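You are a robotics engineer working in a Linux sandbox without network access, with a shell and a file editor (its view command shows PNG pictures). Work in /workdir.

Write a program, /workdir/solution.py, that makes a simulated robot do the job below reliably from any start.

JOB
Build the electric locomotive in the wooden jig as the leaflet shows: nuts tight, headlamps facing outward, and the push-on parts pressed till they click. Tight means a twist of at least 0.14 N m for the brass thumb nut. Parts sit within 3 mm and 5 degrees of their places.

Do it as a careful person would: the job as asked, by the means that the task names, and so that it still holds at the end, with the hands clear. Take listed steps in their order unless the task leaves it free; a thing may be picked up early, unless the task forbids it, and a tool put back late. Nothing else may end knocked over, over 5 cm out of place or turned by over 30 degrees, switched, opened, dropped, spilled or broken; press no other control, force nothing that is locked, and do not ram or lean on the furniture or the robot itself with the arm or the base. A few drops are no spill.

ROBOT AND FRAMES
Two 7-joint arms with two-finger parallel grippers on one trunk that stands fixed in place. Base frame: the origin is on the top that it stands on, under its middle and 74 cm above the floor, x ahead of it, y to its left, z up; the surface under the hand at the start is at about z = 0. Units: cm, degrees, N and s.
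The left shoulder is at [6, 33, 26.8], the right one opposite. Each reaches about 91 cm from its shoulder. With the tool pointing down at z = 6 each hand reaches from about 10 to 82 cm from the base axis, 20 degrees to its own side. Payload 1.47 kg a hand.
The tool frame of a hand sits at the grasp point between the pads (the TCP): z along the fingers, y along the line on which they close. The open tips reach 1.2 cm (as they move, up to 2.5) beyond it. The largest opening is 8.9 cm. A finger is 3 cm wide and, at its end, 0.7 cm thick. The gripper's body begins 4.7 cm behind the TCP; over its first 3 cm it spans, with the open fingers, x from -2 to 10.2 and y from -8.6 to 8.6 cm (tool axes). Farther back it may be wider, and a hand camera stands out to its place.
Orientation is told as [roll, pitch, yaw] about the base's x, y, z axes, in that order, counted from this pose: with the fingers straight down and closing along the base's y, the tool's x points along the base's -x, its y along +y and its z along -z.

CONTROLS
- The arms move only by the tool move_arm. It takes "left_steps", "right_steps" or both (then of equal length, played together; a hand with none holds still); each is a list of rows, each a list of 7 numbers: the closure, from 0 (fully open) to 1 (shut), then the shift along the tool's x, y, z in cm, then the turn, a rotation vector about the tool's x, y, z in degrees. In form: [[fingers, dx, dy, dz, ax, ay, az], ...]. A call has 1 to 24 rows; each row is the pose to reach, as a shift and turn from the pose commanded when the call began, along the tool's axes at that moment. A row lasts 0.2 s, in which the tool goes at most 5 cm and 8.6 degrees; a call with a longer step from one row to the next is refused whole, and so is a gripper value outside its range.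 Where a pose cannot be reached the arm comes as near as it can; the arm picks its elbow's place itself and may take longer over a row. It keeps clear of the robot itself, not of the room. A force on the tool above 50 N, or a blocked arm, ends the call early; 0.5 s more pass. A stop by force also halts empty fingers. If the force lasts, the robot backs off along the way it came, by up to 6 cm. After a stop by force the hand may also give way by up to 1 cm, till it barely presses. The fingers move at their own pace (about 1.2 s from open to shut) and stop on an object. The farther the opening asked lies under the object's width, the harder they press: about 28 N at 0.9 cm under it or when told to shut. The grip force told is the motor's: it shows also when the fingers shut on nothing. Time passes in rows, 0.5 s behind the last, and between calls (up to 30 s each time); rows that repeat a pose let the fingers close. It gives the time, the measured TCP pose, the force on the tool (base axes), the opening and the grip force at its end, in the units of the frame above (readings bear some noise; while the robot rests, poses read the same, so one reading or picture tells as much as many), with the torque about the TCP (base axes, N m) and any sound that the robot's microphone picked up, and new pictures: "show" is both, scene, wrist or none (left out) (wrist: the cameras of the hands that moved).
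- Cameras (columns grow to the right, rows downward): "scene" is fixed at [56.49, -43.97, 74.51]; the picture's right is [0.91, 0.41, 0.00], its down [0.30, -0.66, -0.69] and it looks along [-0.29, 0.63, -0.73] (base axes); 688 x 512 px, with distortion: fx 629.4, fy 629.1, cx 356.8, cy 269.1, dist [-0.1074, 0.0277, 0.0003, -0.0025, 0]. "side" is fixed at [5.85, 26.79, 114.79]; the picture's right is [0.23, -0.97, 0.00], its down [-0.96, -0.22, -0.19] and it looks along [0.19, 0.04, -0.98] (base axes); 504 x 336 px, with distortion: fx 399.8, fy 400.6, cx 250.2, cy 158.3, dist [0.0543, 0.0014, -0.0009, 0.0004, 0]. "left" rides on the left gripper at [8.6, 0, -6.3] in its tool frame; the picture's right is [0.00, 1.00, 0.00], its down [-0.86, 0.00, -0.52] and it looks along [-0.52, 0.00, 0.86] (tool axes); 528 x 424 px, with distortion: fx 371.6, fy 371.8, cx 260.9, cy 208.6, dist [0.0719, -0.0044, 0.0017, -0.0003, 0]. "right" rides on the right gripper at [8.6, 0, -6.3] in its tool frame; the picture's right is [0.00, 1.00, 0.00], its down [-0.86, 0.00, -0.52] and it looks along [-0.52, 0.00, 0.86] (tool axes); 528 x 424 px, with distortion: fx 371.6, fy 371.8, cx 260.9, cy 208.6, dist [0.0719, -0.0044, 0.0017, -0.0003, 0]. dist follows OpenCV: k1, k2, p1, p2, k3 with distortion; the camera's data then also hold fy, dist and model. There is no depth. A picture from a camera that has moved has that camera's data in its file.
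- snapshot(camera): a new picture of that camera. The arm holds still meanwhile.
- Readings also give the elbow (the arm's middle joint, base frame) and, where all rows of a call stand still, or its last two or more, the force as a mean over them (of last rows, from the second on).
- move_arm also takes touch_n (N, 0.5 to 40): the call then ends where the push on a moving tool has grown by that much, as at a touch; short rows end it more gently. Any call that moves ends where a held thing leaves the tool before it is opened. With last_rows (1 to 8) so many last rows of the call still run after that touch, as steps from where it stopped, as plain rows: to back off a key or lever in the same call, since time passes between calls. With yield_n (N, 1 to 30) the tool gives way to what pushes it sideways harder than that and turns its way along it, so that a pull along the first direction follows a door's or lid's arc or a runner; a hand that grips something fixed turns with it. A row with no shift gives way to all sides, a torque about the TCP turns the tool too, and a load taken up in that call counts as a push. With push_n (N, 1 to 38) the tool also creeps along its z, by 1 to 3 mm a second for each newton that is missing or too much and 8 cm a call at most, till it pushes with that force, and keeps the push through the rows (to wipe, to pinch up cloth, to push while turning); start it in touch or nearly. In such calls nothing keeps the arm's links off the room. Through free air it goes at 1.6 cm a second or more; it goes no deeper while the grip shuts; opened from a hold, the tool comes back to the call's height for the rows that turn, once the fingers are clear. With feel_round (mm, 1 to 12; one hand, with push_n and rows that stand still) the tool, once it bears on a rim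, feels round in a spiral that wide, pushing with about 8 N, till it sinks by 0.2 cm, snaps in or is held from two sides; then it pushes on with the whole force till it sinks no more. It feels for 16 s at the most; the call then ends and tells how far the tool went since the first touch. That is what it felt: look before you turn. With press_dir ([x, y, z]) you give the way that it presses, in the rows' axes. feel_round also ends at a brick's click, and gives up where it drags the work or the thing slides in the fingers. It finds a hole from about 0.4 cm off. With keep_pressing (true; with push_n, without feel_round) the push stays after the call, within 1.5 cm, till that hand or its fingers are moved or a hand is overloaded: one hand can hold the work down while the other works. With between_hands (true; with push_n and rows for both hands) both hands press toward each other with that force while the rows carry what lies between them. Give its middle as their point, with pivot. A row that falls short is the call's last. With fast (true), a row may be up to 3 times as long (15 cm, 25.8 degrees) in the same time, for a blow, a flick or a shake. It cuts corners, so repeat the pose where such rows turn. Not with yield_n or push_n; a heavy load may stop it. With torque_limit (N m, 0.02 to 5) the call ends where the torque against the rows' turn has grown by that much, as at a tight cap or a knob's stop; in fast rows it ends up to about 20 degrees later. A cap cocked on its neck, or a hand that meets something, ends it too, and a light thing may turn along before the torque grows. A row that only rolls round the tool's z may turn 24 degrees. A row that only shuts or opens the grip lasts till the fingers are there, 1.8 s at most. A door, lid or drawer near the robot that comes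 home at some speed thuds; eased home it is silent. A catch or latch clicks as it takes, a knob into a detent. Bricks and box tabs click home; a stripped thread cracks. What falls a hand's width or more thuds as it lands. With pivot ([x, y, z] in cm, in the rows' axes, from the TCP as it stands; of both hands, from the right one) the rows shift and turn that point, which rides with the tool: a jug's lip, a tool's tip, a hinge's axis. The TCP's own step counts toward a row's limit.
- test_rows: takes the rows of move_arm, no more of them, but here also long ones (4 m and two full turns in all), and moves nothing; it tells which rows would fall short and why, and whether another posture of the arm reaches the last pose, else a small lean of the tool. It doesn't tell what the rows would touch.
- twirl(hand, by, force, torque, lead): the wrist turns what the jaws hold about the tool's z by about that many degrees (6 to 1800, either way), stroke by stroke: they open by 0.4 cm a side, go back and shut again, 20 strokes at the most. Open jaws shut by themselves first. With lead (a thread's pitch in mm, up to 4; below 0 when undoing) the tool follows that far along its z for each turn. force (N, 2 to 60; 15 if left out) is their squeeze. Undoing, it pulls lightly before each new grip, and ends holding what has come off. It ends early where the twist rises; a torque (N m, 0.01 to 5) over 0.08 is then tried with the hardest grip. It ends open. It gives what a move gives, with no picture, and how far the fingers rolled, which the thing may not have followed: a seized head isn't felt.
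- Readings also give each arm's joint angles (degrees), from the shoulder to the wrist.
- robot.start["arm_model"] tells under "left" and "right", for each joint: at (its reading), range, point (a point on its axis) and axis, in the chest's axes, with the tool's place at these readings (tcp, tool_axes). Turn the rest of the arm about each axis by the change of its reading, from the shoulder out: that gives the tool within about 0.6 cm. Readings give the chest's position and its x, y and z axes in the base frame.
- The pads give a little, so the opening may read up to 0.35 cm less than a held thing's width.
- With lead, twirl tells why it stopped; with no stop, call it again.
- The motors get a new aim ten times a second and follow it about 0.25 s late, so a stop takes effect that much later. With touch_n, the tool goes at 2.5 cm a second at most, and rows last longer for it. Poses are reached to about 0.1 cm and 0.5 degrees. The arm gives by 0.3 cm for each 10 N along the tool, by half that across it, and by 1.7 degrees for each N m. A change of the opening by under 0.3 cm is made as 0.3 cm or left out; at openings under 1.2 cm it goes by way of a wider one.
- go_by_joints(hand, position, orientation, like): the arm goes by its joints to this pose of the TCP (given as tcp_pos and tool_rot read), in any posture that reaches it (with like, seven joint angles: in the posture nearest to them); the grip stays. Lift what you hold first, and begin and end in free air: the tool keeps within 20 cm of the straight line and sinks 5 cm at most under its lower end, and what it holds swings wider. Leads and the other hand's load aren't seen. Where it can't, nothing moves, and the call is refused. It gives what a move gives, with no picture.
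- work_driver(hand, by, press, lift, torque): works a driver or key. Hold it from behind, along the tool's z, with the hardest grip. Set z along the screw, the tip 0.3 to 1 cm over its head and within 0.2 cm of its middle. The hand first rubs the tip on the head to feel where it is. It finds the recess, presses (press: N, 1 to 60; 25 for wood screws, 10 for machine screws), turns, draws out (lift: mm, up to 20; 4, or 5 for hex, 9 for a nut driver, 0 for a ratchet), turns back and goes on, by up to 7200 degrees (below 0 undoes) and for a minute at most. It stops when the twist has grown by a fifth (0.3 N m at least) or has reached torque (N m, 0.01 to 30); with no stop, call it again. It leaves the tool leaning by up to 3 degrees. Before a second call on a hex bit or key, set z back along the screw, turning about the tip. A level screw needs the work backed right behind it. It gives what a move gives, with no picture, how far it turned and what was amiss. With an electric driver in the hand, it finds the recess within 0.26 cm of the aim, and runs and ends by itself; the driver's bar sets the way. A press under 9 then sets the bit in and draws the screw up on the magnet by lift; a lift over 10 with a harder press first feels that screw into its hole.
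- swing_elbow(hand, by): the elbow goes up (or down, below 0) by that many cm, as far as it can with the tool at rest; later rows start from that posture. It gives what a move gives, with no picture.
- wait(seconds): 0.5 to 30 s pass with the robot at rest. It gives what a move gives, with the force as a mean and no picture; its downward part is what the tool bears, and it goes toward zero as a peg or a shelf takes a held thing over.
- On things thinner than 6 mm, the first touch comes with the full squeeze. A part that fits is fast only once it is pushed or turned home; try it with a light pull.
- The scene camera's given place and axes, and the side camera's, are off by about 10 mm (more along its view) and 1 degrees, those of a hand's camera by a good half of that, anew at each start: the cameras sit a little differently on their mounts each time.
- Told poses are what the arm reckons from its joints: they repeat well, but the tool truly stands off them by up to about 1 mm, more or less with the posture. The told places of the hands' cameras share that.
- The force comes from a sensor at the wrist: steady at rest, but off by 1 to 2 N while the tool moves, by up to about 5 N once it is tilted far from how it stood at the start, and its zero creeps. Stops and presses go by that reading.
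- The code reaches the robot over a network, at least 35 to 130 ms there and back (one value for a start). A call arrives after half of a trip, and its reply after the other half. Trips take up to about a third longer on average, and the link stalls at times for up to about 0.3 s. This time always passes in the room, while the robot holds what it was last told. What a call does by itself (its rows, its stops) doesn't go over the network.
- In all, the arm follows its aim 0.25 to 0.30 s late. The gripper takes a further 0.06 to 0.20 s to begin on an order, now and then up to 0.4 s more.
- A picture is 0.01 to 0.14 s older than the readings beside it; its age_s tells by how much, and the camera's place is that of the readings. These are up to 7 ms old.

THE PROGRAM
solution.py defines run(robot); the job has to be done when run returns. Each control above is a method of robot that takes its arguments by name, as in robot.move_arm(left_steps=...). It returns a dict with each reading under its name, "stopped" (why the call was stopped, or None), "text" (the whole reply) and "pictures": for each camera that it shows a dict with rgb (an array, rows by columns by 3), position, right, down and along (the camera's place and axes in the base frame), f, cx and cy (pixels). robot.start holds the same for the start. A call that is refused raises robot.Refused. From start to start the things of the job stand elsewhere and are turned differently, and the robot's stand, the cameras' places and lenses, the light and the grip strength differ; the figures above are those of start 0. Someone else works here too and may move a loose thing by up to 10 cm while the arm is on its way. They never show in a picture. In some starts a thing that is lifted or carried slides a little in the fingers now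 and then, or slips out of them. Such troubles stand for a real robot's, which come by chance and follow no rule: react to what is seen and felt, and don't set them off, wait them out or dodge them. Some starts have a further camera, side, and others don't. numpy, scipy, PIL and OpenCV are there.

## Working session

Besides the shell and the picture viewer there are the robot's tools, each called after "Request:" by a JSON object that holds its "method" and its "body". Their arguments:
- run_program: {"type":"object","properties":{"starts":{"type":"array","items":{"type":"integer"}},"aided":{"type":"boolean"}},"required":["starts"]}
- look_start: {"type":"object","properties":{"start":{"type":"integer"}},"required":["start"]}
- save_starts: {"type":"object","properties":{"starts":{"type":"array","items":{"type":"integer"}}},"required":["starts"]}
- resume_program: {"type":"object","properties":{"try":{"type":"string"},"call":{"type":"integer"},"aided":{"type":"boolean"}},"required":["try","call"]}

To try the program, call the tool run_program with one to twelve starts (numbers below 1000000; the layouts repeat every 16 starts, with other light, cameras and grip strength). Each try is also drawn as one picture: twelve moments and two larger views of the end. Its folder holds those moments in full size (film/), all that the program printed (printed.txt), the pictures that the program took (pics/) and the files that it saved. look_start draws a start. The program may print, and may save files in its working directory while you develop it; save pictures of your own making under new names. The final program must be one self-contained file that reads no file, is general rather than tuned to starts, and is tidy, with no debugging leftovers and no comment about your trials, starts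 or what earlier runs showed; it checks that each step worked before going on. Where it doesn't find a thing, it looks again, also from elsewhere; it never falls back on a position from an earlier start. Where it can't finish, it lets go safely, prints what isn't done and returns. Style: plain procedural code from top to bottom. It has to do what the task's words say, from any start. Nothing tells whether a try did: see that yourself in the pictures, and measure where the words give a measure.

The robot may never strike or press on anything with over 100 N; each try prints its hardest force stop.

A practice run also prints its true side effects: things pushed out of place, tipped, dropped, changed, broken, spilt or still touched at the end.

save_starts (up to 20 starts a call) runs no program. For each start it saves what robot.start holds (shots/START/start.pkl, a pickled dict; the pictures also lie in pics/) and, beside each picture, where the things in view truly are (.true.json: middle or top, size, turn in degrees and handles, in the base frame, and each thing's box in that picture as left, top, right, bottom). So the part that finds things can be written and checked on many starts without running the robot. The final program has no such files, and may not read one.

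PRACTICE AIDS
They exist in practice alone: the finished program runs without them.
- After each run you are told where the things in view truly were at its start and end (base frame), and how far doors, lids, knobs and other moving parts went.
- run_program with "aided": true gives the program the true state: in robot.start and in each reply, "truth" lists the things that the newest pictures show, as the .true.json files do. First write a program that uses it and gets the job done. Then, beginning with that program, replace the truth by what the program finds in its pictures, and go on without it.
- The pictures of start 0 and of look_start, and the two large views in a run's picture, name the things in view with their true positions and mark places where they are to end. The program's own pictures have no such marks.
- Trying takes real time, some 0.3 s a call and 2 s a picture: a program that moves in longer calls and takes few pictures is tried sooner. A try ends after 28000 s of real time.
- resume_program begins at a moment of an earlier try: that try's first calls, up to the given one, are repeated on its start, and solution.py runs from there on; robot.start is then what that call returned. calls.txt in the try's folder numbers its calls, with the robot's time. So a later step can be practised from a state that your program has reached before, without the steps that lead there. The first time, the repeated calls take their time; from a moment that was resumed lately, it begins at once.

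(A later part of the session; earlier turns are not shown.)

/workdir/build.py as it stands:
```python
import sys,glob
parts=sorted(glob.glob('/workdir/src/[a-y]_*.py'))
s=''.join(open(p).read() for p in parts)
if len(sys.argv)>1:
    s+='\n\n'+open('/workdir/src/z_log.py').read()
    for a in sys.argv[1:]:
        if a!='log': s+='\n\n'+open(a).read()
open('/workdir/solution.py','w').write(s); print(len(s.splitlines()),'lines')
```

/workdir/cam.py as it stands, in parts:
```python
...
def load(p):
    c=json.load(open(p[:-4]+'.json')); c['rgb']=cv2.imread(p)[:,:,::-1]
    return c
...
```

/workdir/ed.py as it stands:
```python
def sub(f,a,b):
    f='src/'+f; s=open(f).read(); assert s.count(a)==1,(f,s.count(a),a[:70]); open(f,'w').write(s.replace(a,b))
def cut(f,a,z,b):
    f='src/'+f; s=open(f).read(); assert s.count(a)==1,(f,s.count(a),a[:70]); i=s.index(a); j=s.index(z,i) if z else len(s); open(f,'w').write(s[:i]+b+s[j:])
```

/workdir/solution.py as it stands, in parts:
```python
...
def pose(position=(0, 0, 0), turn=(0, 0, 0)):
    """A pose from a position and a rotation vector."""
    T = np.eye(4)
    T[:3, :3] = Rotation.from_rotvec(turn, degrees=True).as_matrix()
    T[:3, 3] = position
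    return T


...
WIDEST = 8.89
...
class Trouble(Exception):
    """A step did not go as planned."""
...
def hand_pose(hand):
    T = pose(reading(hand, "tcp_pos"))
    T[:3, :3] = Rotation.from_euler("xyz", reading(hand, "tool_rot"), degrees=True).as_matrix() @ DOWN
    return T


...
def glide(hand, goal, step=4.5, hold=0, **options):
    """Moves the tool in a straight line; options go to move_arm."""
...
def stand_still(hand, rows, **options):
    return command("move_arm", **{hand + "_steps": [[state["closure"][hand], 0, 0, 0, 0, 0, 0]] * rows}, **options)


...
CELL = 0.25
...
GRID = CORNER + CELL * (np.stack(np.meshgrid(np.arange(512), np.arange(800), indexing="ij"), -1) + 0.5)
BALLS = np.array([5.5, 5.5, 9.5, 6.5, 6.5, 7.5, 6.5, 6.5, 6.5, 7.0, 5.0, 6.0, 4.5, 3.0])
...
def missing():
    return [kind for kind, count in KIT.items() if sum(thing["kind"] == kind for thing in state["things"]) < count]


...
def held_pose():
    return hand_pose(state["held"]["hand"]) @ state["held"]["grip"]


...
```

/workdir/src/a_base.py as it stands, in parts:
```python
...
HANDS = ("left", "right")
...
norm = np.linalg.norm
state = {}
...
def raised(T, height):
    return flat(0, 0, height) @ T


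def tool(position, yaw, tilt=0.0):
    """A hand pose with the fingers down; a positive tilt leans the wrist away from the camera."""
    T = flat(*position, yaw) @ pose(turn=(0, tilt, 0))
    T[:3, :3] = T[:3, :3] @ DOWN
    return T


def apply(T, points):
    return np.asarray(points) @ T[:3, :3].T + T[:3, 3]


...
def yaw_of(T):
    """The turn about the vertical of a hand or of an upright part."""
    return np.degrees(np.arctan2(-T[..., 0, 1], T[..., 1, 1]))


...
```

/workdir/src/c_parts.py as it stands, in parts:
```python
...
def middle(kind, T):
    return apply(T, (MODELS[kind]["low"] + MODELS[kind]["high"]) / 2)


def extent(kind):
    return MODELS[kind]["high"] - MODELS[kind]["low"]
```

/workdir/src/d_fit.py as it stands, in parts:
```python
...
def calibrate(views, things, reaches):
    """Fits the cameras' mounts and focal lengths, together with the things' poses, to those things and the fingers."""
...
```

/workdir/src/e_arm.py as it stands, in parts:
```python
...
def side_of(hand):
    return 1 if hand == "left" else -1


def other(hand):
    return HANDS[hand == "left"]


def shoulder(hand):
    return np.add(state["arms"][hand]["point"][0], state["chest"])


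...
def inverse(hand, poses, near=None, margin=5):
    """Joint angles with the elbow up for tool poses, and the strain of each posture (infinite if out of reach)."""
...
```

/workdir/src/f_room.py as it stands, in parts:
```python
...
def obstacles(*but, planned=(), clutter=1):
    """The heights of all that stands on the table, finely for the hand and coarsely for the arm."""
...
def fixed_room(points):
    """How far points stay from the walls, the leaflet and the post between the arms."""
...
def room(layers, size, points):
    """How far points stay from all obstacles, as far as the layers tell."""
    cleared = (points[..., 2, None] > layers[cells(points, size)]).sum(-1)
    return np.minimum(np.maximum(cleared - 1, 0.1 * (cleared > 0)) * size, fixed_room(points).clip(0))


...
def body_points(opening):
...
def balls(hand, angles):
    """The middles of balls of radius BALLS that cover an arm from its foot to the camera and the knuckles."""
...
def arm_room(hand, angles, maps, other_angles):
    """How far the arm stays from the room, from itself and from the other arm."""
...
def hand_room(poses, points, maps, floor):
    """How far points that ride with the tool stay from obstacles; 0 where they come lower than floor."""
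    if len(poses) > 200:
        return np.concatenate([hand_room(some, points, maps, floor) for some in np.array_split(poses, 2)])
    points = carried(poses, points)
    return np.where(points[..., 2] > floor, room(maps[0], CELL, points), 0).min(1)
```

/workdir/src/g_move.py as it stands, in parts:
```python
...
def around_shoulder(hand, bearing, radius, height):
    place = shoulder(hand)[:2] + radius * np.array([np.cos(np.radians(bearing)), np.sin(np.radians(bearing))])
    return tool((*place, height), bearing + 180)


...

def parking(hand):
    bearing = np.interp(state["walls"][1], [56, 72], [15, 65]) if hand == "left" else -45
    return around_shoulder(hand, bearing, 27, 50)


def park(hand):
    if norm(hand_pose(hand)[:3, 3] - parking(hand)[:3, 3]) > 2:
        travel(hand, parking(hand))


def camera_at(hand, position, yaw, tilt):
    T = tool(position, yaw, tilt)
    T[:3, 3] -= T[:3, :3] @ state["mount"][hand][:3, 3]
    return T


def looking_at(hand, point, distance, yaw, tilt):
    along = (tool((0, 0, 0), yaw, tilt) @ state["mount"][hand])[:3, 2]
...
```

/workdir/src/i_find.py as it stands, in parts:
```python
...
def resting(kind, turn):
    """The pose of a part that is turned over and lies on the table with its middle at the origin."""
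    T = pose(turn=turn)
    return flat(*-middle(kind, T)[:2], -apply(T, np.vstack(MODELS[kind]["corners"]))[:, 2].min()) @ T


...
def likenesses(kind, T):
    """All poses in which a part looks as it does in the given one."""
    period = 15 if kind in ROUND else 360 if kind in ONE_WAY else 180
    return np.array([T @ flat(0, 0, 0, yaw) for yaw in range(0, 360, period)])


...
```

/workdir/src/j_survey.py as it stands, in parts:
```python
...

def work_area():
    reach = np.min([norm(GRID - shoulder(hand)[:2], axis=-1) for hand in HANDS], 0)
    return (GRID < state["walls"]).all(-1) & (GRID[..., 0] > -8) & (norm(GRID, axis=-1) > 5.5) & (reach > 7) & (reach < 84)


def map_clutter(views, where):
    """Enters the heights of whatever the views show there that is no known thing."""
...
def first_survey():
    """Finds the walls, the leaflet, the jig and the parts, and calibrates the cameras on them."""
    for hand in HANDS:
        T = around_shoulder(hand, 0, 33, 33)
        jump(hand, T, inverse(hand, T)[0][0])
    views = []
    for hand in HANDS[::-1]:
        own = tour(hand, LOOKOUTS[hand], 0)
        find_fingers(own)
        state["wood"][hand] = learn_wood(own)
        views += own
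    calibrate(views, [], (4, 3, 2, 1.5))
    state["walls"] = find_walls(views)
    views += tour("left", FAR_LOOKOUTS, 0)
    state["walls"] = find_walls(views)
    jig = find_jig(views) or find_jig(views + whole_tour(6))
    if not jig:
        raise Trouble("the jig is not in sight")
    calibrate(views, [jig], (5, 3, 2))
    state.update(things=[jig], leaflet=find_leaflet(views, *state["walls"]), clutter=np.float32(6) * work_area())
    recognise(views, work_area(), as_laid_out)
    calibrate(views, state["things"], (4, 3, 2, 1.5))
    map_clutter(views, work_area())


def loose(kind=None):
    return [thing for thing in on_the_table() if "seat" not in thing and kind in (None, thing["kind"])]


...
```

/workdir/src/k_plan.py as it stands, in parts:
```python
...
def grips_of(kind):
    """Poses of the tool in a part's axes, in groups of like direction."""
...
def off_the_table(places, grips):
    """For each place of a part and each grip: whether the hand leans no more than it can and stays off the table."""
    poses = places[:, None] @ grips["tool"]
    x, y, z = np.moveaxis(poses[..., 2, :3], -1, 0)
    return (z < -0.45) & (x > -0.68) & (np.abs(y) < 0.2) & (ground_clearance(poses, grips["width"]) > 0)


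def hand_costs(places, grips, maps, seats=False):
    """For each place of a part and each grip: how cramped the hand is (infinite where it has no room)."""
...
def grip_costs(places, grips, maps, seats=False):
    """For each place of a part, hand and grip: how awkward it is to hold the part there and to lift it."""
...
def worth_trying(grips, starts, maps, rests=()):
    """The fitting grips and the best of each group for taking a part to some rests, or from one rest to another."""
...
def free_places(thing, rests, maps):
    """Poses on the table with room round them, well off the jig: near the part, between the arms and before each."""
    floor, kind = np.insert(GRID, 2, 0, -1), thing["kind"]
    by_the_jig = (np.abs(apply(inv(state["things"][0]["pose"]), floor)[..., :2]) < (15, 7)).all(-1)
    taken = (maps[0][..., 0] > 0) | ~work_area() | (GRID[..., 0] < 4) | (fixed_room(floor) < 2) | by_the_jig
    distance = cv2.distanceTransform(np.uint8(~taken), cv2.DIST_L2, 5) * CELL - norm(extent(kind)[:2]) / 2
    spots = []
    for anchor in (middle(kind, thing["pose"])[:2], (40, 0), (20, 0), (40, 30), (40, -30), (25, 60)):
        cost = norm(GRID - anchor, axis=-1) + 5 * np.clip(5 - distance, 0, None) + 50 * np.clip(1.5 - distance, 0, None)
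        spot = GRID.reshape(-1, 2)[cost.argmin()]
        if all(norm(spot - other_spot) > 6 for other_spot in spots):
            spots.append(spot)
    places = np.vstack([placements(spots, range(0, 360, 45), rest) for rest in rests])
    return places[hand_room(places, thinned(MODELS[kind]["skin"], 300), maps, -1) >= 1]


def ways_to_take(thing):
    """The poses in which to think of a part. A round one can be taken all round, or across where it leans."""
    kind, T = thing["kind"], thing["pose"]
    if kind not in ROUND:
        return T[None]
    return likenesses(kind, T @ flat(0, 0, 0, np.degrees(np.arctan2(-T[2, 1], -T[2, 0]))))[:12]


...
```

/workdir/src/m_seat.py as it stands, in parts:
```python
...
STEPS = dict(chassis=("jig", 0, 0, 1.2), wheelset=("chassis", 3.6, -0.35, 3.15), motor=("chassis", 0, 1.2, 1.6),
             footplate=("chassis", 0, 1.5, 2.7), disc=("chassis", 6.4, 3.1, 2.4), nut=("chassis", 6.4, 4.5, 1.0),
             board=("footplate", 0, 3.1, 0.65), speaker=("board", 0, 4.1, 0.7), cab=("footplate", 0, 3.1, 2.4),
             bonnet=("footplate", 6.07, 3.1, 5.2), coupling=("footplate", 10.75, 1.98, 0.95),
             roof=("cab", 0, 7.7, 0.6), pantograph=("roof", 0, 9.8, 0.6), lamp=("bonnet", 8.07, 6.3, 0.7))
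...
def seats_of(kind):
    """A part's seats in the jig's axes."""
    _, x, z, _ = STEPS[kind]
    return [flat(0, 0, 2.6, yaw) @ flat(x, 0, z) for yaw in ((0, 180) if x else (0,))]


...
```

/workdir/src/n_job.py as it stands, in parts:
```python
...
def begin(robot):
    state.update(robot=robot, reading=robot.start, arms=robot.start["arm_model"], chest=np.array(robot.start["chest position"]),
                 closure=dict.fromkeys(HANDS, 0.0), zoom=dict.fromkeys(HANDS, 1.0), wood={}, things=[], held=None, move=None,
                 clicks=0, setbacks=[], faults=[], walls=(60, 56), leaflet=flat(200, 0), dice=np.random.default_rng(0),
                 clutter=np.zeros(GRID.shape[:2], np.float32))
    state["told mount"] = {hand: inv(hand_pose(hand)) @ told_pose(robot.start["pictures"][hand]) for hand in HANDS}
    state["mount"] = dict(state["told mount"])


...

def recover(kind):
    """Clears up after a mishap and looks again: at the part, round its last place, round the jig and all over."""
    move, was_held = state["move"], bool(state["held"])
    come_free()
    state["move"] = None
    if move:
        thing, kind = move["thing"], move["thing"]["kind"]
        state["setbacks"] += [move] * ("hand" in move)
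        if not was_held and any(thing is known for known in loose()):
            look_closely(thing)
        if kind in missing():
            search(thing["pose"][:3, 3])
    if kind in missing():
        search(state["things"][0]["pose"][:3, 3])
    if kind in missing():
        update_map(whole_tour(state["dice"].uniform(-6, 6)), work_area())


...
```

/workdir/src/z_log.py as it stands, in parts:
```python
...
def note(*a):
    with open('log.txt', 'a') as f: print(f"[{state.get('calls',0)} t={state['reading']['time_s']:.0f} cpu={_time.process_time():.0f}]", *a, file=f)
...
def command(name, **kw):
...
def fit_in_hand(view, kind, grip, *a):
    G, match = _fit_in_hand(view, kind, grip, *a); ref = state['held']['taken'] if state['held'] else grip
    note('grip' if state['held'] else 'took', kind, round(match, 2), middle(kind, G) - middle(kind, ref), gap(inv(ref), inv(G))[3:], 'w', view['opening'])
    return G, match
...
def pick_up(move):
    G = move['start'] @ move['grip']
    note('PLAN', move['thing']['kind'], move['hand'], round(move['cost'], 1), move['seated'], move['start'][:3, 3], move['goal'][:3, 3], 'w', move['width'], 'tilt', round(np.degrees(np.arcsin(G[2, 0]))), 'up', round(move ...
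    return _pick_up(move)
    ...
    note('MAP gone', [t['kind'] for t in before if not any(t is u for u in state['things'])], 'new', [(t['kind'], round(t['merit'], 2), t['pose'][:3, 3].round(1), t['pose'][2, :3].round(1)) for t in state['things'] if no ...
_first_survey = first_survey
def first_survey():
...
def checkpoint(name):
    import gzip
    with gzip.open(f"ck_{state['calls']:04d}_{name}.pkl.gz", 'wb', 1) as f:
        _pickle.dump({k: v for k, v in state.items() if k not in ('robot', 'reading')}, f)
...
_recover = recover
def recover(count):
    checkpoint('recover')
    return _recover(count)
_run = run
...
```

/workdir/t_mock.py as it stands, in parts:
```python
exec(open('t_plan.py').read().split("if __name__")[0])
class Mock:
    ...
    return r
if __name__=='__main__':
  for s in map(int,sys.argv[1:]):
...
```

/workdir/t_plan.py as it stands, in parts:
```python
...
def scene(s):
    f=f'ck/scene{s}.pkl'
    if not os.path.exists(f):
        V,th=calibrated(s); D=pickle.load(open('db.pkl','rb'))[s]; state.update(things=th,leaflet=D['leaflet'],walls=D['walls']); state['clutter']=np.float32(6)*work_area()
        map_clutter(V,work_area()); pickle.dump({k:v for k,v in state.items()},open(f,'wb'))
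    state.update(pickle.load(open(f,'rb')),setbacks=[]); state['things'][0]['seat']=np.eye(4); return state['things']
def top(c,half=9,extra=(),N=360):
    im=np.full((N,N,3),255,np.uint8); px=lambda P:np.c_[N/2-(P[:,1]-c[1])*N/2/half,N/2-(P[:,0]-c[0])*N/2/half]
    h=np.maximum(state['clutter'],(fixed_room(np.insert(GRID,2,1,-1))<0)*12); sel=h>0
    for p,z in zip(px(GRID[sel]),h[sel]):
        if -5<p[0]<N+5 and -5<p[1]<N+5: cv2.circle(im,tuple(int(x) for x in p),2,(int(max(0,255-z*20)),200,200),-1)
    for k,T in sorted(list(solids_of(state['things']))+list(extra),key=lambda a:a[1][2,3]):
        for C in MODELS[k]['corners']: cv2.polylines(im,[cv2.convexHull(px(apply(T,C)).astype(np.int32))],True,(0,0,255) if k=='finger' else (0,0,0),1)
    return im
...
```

```bash
cd /workdir && pkill -f t_mock.py; sleep 1; cat o0 | cut -c1-250; cat >> t_mock.py <<'EOF'
EOF
sed -i "s/^if __name__=='__main__':/if os.environ.get('V'):\n    _nm=next_move\n    def next_move(kind):\n        t=time.process_time(); m=_nm(kind); print(kind,m['thing']['kind'],m.get('hand'),round(m['cost'],1),m.get('seated'),m['thing']['pose'][:2,3].round(),round(time.process_time()-t),flush=True); return m\nif __name__=='__main__':/" t_mock.py; (V=1 timeout 240 python -u t_mock.py 10 > o0 2>&1 &  timeout 240 python -u t_mock.py 11 12 > o1 2>&1; wait); cat o0 o1 | cut -c1-200 | head -70
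```

```text
9 calls 595 top 22 [] 191
chassis chassis right 0.2 True [39. 27.] 44
wheelset wheelset right 9.0 False [31. 30.] 14
wheelset wheelset right 0.1 True [ 41. -13.] 6
wheelset wheelset left 10.2 False [25. 41.] 7
wheelset wheelset right 0.9 True [29. -9.] 0
motor motor right 9.3 False [17. 17.] 5
motor motor right 0.1 True [ 41. -14.] 0
footplate footplate right 0.0 True [39.  5.] 7
disc disc left 0.4 True [42. 51.] 2
disc disc left 3.3 True [24. 59.] 0
nut nut left 9.8 False [18. 43.] 12
nut nut left 0.8 True [25. 60.] 9
nut nut left 12.2 False [22. 31.] 9
nut nut right 1.0 True [39. -3.] 0
board board left 2.6 True [27. 47.] 9
speaker speaker left 1.0 True [41. 44.] 3
cab cab left 13.1 False [ 4. 13.] 17
cab cab right 0.0 True [38. -6.] 0
bonnet bonnet left 0.5 True [17. -9.] 15
bonnet bonnet left 0.9 None [ 26. -26.] 11
bonnet bonnet left 0.8 None [ 26. -27.] 11
```

```bash
cd /workdir && cat o1 | cut -c1-200; cat > t.py <<'EOF'
exec(open('t_plan.py').read().split("if __name__")[0])
s=10; scene(s); state['held']=None; jig=state['things'][0]['pose']; print(jig[:3,3],yaw_of(jig),state['walls'],state['leaflet'][:3,3])
for k in list(STEPS)[:list(STEPS).index('bonnet')]:
    for th,seat in zip(loose(k),seats_of(k)): th.update(seat=seat,pose=jig@seat)
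maps=obstacles(); g=grips_of('bonnet'); g=g[g['fitting']]
for seat in seats_of('bonnet'):
    G=(jig@seat)[None]; print(G[0,:3,3],hand_costs(G,g,maps,True),grip_costs(G,g,maps,True))
    for T in G[0]@g['tool']:
        print('  yaw',yaw_of(T).round(),'body',hand_room(T[None],body_points(5.4),maps,.5))
        for h in HANDS:
            for z in (7.5,0):
                q,st=inverse(h,raised(T,z),None,7.5); print('     ',h,z,q[0].round(),st,arm_room(h,q,maps,inverse(other(h),parking(other(h)))[0]))
EOF
python t.py
```

```text
[27.1  17.09 -0.03] 89.96935556667874 (np.float64(69.125), np.float64(81.625)) [50.62 17.5   0.  ]
[27.11 23.17  5.67] [[0.15 0.15]] [[inf inf inf inf]]
  yaw 90.0 body [1.75]
      left 7.5 [ 25. -48.  -0. 166.   0.  62. -65.] [0.96] [6.5]
      left 0 [ 25. -37.  -0. 174.  -0.  43. -65.] [inf] [6.5]
      right 7.5 [ 76.  28.  -8.  89.   4.  63. 157.] [0.73] [0.26]
      right 0 [ 76.  34.  -8.  94.   5.  53. 156.] [0.68] [1.29]
  yaw -90.0 body [1.75]
      left 7.5 [ 25. -48.  -0. 166.   0.  62. 115.] [0.96] [6.5]
      left 0 [ 25. -37.  -0. 174.  -0.  43. 115.] [inf] [6.5]
      right 7.5 [ 69.  28.   0.  89.   0.  62. -21.] [0.] [0.26]
      right 0 [ 69.  33.   0.  94.   0.  53. -21.] [0.] [1.29]
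[27.1  11.03  5.67] [[0.15 0.15]] [[0.51 0.51 0.15 0.66]]
  yaw -90.0 body [1.75]
      left 7.5 [ 46. -29.  -0. 155.   0.  54. 136.] [0.18] [6.5]
      left 0 [ 46. -18.  -0. 161.   0.  37. 136.] [0.53] [6.5]
      right 7.5 [ 64.   8.  -0. 119.   0.  54. -26.] [0.] [6.3]
      right 0 [ 64.  15.  -0. 123.   0.  42. -26.] [0.] [6.5]
  yaw 90.0 body [1.75]
      left 7.5 [ 46. -29.  -0. 155.   0.  54. -44.] [0.18] [6.5]
      left 0 [ 46. -18.  -0. 161.   0.  37. -44.] [0.53] [6.5]
      right 7.5 [ 64.   7.  -0. 119.   0.  54. 154.] [0.51] [6.5]
      right 0 [ 64.  15.  -0. 123.   0.  42. 154.] [0.51] [6.5]
```

```bash
cd /workdir && cat >> t.py <<'EOF'
T=(jig@seats_of('bonnet')[0])@g['tool'][1]
for z in (0,7.5,11,14):
    q,st=inverse('right',raised(T,z)); own=balls('right',q); pk=inverse('left',parking('left'))[0]; be=balls('left',pk)
    ap=norm(own[:,5:,None]-be,axis=-1)-BALLS[5:,None]-BALLS-2; i=np.unravel_index(ap.argmin(),ap.shape)
    ar=np.minimum(room(maps[1],1.0,own[:,5:13]),own[:,5:13,2])-BALLS[5:13]
    print(z,ap.min().round(2),i[1]+5,i[2],own[0,i[1]+5],be[0,i[2]],ar.round(1))
print(state['arms']['left']['range'],parking('left')[:3,3])
EOF
python t.py | tail -5
```

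```text
0 1.29 11 4 [27.11 23.18 33.01] [13.25 29.61 26.81] [[7.5 7.5 6.5 7.5 7.5 7.5 7.  9. ]]
7.5 0.26 17 4 [21.11 23.17 21.51] [13.25 29.61 26.81] [[7.5 7.5 6.5 7.5 7.5 7.5 7.  9. ]]
11 -0.88 17 4 [21.11 23.17 25.01] [13.25 29.61 26.81] [[7.5 7.5 6.5 7.5 7.5 7.5 7.  9. ]]
14 -0.97 17 4 [21.11 23.17 28.01] [13.25 29.61 26.81] [[7.5 7.5 6.5 7.5 7.5 7.5 7.  9. ]]
[[-175.0, 175.0], [-116.0, 118.0], [-175.0, 175.0], [-3.0, 181.0], [-175.0, 175.0], [-95.0, 178.0], [-175.0, 175.0]] [17.41 57.46 50.  ]
```

```bash
cd /workdir && cat > t.py <<'EOF'
exec(open('t_plan.py').read().split("if __name__")[0])
for s in range(16):
    scene(s); state['held']=None; jig=state['things'][0]['pose']; maps=obstacles()
    out=f"{s} {jig[:2,3].round()} {yaw_of(jig):.0f} wall {state['walls'][1]:.0f} "
    for hand in HANDS:
        over=[tool(apply(jig,(x,0,z)),yaw_of(jig)+t) for x in (-9,0,9) for z in (14,20) for t in (0,180)]
        q,st=inverse(other(hand),over); q=q[np.isfinite(st)]; r=[]
        for b in (0,15,40,65,90,110):
            P=around_shoulder(hand,b*side_of(hand),27,50); pk=inverse(hand,P)[0]
            own,be=balls(other(hand),q),balls(hand,pk)
            ap=(norm(own[:,5:,None]-be,axis=-1)-BALLS[5:,None]-BALLS-2).min(initial=9)
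            w=(fixed_room(be[0])-BALLS)[5:].min(); r.append(f"{ap:.1f}"+('!' if w<2 else ''))
        out+=f"| {hand} "+' '.join(r)
    print(out)
EOF
python t.py
```

```text
0 [32. 32.] 90 wall 96 | left -0.1 3.8 4.1 3.1 3.1 3.9| right 9.0 9.0 9.0 9.0 9.0 9.0
1 [22. -3.] 90 wall 62 | left 8.1 6.5 5.3 6.2! 6.5! 3.9!| right 5.4 3.9 1.7 1.7 3.8 0.5
2 [32. 32.] 90 wall 97 | left -0.2 3.6 4.2 3.2 3.2 4.0| right 9.0 9.0 9.0 9.0 9.0 9.0
3 [32. -3.] 90 wall 61 | left 9.0 9.0 9.0 9.0! 9.0! 9.0!| right 6.5 9.0 9.0 9.0 9.0 8.7
4 [32. -8.] 90 wall 56 | left 9.0 9.0 9.0! 9.0! 9.0! 9.0!| right 3.0 8.5 6.7 6.9 8.7 6.4
5 [27.  7.] 90 wall 71 | left 4.8 4.8 3.6 3.9 4.6! 3.1!| right 9.0 9.0 9.0 9.0 9.0 9.0
6 [32.  2.] 90 wall 67 | left 7.5 9.0 9.0 9.0! 9.0! 9.0!| right 9.0 9.0 9.0 9.0 9.0 9.0
7 [32. -8.] 90 wall 56 | left 9.0 9.0 9.0! 9.0! 9.0! 9.0!| right 2.8 8.4 6.7 6.8 8.7 6.4
8 [32.  2.] 90 wall 66 | left 7.6 9.0 9.0 9.0! 9.0! 8.9!| right 9.0 9.0 9.0 9.0 9.0 9.0
9 [32. 52.] 90 wall 103 | left 9.0 9.0 9.0 9.0 9.0 9.0| right 9.0 9.0 9.0 9.0 9.0 9.0
10 [27. 17.] 90 wall 82 | left -0.4 2.0 -1.0 -2.4 -1.1 0.4| right 9.0 9.0 9.0 9.0 9.0 9.0
11 [32.  2.] 90 wall 66 | left 7.5 9.0 9.0 9.0! 9.0! 8.8!| right 9.0 9.0 9.0 9.0 9.0 9.0
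12 [32. 12.] 90 wall 77 | left 0.5 5.2 4.7 4.1 5.7 5.1| right 9.0 9.0 9.0 9.0 9.0 9.0
13 [32. -3.] 90 wall 62 | left 9.0 9.0 9.0 9.0! 9.0! 9.0!| right 6.7 9.0 9.0 9.0 9.0 8.6
14 [32.  7.] 90 wall 72 | left 3.6 9.0 7.3 7.6 9.0! 6.8| right 9.0 9.0 9.0 9.0 9.0 9.0
15 [32. -3.] 90 wall 61 | left 9.0 9.0 9.0 9.0! 9.0! 9.0!| right 6.7 9.0 9.0 9.0 9.0 8.4
```

```bash
cd /workdir && cat > e1.py <<'EOF'
from ed import *
cut('g_move.py','def parking(hand):','def park(hand):','''def parking(hand):
    return around_shoulder(hand, state["parking"][hand], 27, 50)


def choose_parking(hand):
    """Has an arm wait as far to its side as the walls allow, unless that cramps the other one over the jig."""
    jig, maps = state["things"][0]["pose"], obstacles()
    over, strain = inverse(other(hand), [tool(apply(jig, (x, 0, z)), yaw_of(jig)) for x in (-9, 0, 9) for z in (14, 20)])

    def merit(bearing):
        parked = inverse(hand, around_shoulder(hand, bearing, 27, 50))[0]
        by_a_wall = (fixed_room(balls(hand, parked)) - BALLS)[0, 5:].min() < 3
        return arm_room(other(hand), over, maps, parked)[np.isfinite(strain)].min(initial=1.5) - 9 * by_a_wall
    state["parking"][hand] = max(dict(left=(65, 45, 30, 15), right=(-45, -30, -15))[hand], key=merit)


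''')
sub('j_survey.py','''    calibrate(views, state["things"], (4, 3, 2, 1.5))
    map_clutter(views, work_area())
''','''    calibrate(views, state["things"], (4, 3, 2, 1.5))
    map_clutter(views, work_area())
    for hand in HANDS:
        choose_parking(hand)
''')
sub('n_job.py','''                 clutter=np.zeros(GRID.shape[:2], np.float32))''','''                 parking=dict(left=15, right=-45), clutter=np.zeros(GRID.shape[:2], np.float32))''')
s=open('t_plan.py').read()
s=s.replace("state['things'][0]['seat']=np.eye(4); return state['things']","state['things'][0]['seat']=np.eye(4); state.update(held=None,parking={}); [choose_parking(h) for h in HANDS]; return state['things']")
open('t_plan.py','w').write(s)
EOF
python e1.py; cat > t.py <<'EOF'
exec(open('t_plan.py').read().split("if __name__")[0])
for s in range(16):
    scene(s); print(s,list(state['parking'].values()),end='; ')
EOF
python t.py; (V=1 timeout 400 python -u t_mock.py 10 > o0 2>&1 &  timeout 400 python -u t_mock.py 11 12 > o1 2>&1; wait); tail -n 22 o0 | cut -c1-200; cat o1 | cut -c1-200
```

```text
0 [65, -45]; 1 [30, -45]; 2 [65, -45]; 3 [30, -45]; 4 [15, -45]; 5 [45, -45]; 6 [45, -45]; 7 [15, -45]; 8 [45, -45]; 9 [65, -45]; 10 [15, -45]; 11 [45, -45]; 12 [65, -45]; 13 [30, -45]; 14 [65, -45]; 15 [30, -45]; nut nut left 0.6 True [41. 30.] 4
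nut nut left 10.4 False [18. 43.] 4
nut nut right 0.0 True [39. -3.] 0
board board left 2.6 True [27. 47.] 8
speaker speaker left 1.0 True [41. 44.] 2
cab cab left 13.1 False [ 4. 13.] 18
cab cab right 0.0 True [38. -6.] 0
bonnet bonnet left 0.5 True [17. -9.] 11
bonnet bonnet left 7.7 False [ 26. -26.] 3
bonnet bonnet right 0.3 True [ 41. -25.] 0
coupling coupling right 0.7 True [30. -1.] 1
coupling coupling left 9.1 False [30. 35.] 2
coupling coupling right 0.6 True [38. -2.] 0
roof roof right 0.0 True [ 52. -13.] 7
pantograph pantograph left 0.3 True [ 32. -18.] 5
lamp lamp left 16.4 False [45.  0.] 2
lamp lamp left 9.4 False [43.  2.] 4
lamp lamp right 0.0 True [42.  1.] 1
lamp lamp right 18.9 False [19.  4.] 1
lamp lamp left 9.5 False [40.  1.] 1
lamp lamp right 0.3 True [40. -0.] 0
10 calls 637 top 21 [] 218
GIVE UP the footplate does not get to its seat
11 calls 679 top 17 [] 353
```

```bash
cd /workdir && (V=1 timeout 150 python -u t_mock.py 11 > o0 2>&1 &  timeout 150 python -u t_mock.py 12 > o1 2>&1; wait); head -n 14 o0 | cut -c1-200; cat o1 | cut -c1-200; cat > t.py <<'EOF'
exec(open('t_plan.py').read().split("if __name__")[0])
scene(11); th=loose('footplate')[0]; print(th['pose'][:3,3],yaw_of(th['pose'])); maps=obstacles(th)
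cv2.imwrite('v/a.png',top(th['pose'][:3,3],22,N=500))
g=grips_of('footplate'); g=g[g['fitting']]; print(hand_costs(th['pose'][None],g,maps),grip_costs(th['pose'][None],g,maps))
for T in th['pose']@g['tool']:
  for h in HANDS:
    for z in (7.5,0):
        q,st=inverse(h,raised(T,z),None,7.5); print('     ',h,z,q[0].round(),st,arm_room(h,q,maps,inverse(other(h),parking(other(h)))[0]))
EOF
python t.py
```

```text
chassis chassis left 9.2 False [21. 16.] 46
chassis chassis left 0.0 True [57. 42.] 0
wheelset wheelset right 1.0 True [35. 16.] 4
wheelset wheelset right 8.5 False [26. 29.] 4
wheelset wheelset left 0.5 True [38. 30.] 0
motor motor left 10.6 False [16. 40.] 8
motor motor right 0.5 True [36. 30.] 0
footplate footplate right 6.4 None [ 18. -22.] 8
footplate footplate right 4.4 None [ 17. -50.] 4
footplate footplate right 3.5 None [ 17. -50.] 3
footplate footplate right 3.5 None [ 17. -50.] 3
footplate footplate right 3.5 None [ 17. -50.] 3
footplate footplate right 3.5 None [ 17. -50.] 2
footplate footplate right 3.5 None [ 17. -50.] 2
[ 17.61 -22.46   0.01] 97.63339102889634
[[0. 0.]] [[inf inf inf inf]]
      left 7.5 [ 78.  27.  -0. 103.  -0.  50.  -4.] [0.] [-5.45]
      left 0 [ 78.  34.  -0. 105.  -0.  41.  -4.] [0.] [-7.49]
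      right 7.5 [ 42. -76.   0. 178.   0.  71. 125.] [inf] [2.83]
      right 0 [  42. -113.   -0.  178.   -0.   94.  125.] [inf] [-3.02]
      left 7.5 [110.  32. -37. 103.  24.  53. 160.] [1.96] [-5.45]
      left 0 [105.  39. -30. 104.  27.  44. 158.] [1.5] [-7.49]
      right 7.5 [ 42. -76.  -0. 178.  -0.  71. -55.] [inf] [2.83]
      right 0 [  42. -113.    0.  178.    0.   94.  -55.] [inf] [-3.02]
```

```bash
cd /workdir && cat > t.py <<'EOF'
exec(open('t_plan.py').read().split("if __name__")[0])
scene(11); jig=state['things'][0]['pose']
for k in list(STEPS)[:3]:
    for th,seat in zip(loose(k),seats_of(k)): th.update(seat=seat,pose=jig@seat)
th=loose('footplate')[0]; maps=obstacles(th); G=grips_of('footplate'); g=G[G['fitting']]
print(grip_costs(likenesses('footplate',jig@seats_of('footplate')[0]),g,maps,True))
rests=[resting('footplate',(0,0,0))]; starts=ways_to_take(th); w=worth_trying(G,starts,maps,rests); print(len(G),len(w))
c=grip_costs(starts,w,maps); print('taking',np.isfinite(c).sum(),c.min()); c2=grip_costs(starts,G[off_the_table(starts,G)[0]],maps); print('all',np.isfinite(c2).sum())
stops=free_places(th,rests,maps); print(len(stops),np.unique(stops[:,:2,3].round(),axis=0))
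a=grip_costs(stops,w,maps); print(np.isfinite(a+c).sum(), np.isfinite(a[:,np.tile(w['fitting'],2)]).sum())
EOF
python t.py; cat o1
```

```text
[[0.01 0.01 0.03 0.  ]
 [0.01 0.01 0.   0.03]]
6186 42
taking 3 1.345840380509353
all 148
24 [[ 17. -50.]
 [ 18.  50.]
 [ 58.  43.]]
8 16
```

View /workdir/v/a.png

```text
The path /workdir/v/a.png does not exist. Please provide a valid path.
```

```bash
cd /workdir && cat > e1.py <<'EOF'
from ed import *
cut('k_plan.py','''    distance = cv2.distanceTransform(np.uint8(~taken)''','''        if all(norm(spot''','''    distance = cv2.distanceTransform(np.uint8(~taken), cv2.DIST_L2, 5) * CELL - min(norm(extent(kind)[:2]) / 2, 6)
    awkward = 5 * np.clip(5 - distance, 0, None) + 50 * np.clip(1.5 - distance, 0, None)
    awkward += 8 * np.clip(np.abs(from_the_shoulders() - 44) - 17, 0, None)
    spots = []
    for anchor in (middle(kind, thing["pose"])[:2], (40, 0), (20, 0), (40, 30), (40, -30), (25, 60), (25, -60)):
        spot = GRID.reshape(-1, 2)[(norm(GRID - anchor, axis=-1) + awkward).argmin()]
''')
sub('j_survey.py','''def work_area():
    reach = np.min([norm(GRID - shoulder(hand)[:2], axis=-1) for hand in HANDS], 0)
''','''def from_the_shoulders():
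    return np.min([norm(GRID - shoulder(hand)[:2], axis=-1) for hand in HANDS], 0)


def work_area():
    reach = from_the_shoulders()
''')
EOF
python e1.py; (V=1 timeout 400 python -u t_mock.py 11 > o0 2>&1 &  timeout 400 python -u t_mock.py 12 > o1 2>&1; wait); grep -v True o0 | cut -c1-200; cat o1 | cut -c1-200
```

```text
chassis chassis right 7.2 False [21. 16.] 52
wheelset wheelset right 7.8 False [26. 29.] 4
motor motor left 10.6 False [16. 40.] 7
footplate footplate right 9.4 False [ 18. -22.] 6
pantograph pantograph left 9.6 False [26. -5.] 1
lamp lamp right 11.6 False [ 53. -43.] 7
lamp lamp right 12.1 False [ 39. -34.] 2
11 calls 536 top 26 [] 147
12 calls 582 top 23 [] 193
```

```bash
cd /workdir && cat > x_drop.py <<'EOF'
# practice only: let parts fall on purpose, to exercise the recovery
DROPS = {44.35: 'chassis:t nut:o coupling:b', 38.88: 'wheelset:b board:t lamp:o', 55.57: 'motor:o speaker:t roof:b',
         41.18: 'footplate:f disc:b pantograph:o', 43.49: 'wheelset:t nut:t bonnet:b lamp:f', 41.55: 'disc:t board:o cab:t coupling:t',
         37.73: 'motor:t speaker:b pantograph:t', 42.63: 'nut:b roof:t bonnet:f coupling:o'}
_begin = begin
def begin(robot):
    _begin(robot)
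    state['drops'] = DROPS[min(DROPS, key=lambda x: abs(x - robot.start['right_tcp_pos'][0]))].split()
def _drop(phases):
    held = state['held']
    for p in phases:
        key = f"{held['thing']['kind']}:{p}"
        if key in state['drops']:
            state['drops'].remove(key); hand = held['hand']; T = hand_pose(hand)
            note('DROP', key, held_pose()[:3, 3])
            if p == 't':
                glide(hand, raised(T, 3) @ pose(turn=(0, 45, 0)))
            state['closure'][hand] = float(np.clip(1 - (held['width'] + 1.2) / WIDEST, 0, 1))
            c = state['closure'][hand]; s = 0.25 if p == 'o' else 0.8
            command('move_arm', **{hand + '_steps': [[c, s * k, 0.5 * s * k, 0, 0, 0, 0] for k in range(1, 6)]})
            state['closure'][hand] = 1.0; stand_still(hand, 2)
            raise Trouble('the part was dropped for practice')
_jump = jump
def jump(hand, goal, angles):
    if state['held'] and state['move'] and state['move'].get('seated'): _drop('tf')
    _jump(hand, goal, angles)
_line_up = line_up
def line_up(seat, views):
    _drop('o' if views else 'b')
    return _line_up(seat, views)
EOF
cat > e1.py <<'EOF'
from ed import *
sub('z_log.py','''_first_survey = first_survey''','''_look_closely = look_closely
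def look_closely(thing):
    r = _look_closely(thing)
    note('CLOSE', thing['kind'], r, round(thing['merit'], 2), 'perched', thing.get('perched'), thing['pose'][:3, 3].round(2), 'up', thing['pose'][2, :3].round(2), 'truth', [(t['name'][:14], t.get('middle') or t.get('top'), t.get('tilt')) for t in state.get('truth') or [] if thing['kind'] in t['name'].replace('headlamp', 'lamp')])
    return r
_search = search
def search(place):
    note('SEARCH', place.round(1), missing()); _search(place); note('SEARCHED missing', missing())
_first_survey = first_survey''')
sub('z_log.py','''move['seated'], move['start'][:3, 3], move['goal'][:3, 3], 'w',''','''move.get('seated', 'PINCH'), move['start'][:3, 3], '' if move['goal'] is None else move['goal'][:3, 3], 'w',''')
sub('z_log.py','''ref = state['held']['taken'] if''','''ref = state['held'].get('taken', grip) if''')
sub('z_log.py','''def recover(count):
    checkpoint('recover')
    return _recover(count)''','''def recover(kind):
    checkpoint('recover')
    return _recover(kind)''')
EOF
python e1.py; python - <<'EOF'
import json
t=json.load(open('/workdir/shots/8/pics/000_scene.true.json'))
t=t if isinstance(t,list) else t.get('things',t)
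print([x['name'] for x in t]); print(t[3])
EOF
python build.py x_drop.py; python -m pyflakes solution.py 2>/dev/null | grep -v redefinition | head
```

```text
['cast chassis block', 'red driving wheelset', 'red driving wheelset', 'twin-worm motor', 'black footplate', 'round ballast disc', 'round ballast disc', 'locomotive cab', 'red bonnet', 'red bonnet', 'hook coupling', 'hook coupling', 'brass thumb nut', 'brass thumb nut', 'green decoder board', 'small loudspeaker']
{'name': 'twin-worm motor', 'centre': [38.0, 20.8, 1.0], 'size': [9.0, 1.7, 2.0], 'yaw': 71.0, 'tilt': 0, 'foot_top_z': [0.0, 2.0], 'box': [394, 158, 406, 173]}
2532 lines
```

```bash
cd /workdir && sed -i "s/t.get('middle') or t.get('top'), t.get('tilt')/t.get('centre'), t.get('tilt')/; s/t\['name'\].replace('headlamp', 'lamp')/t['name']/" src/z_log.py && python build.py x_drop.py && python -c "import ast;ast.parse(open('solution.py').read())"
```

```text
2532 lines
```

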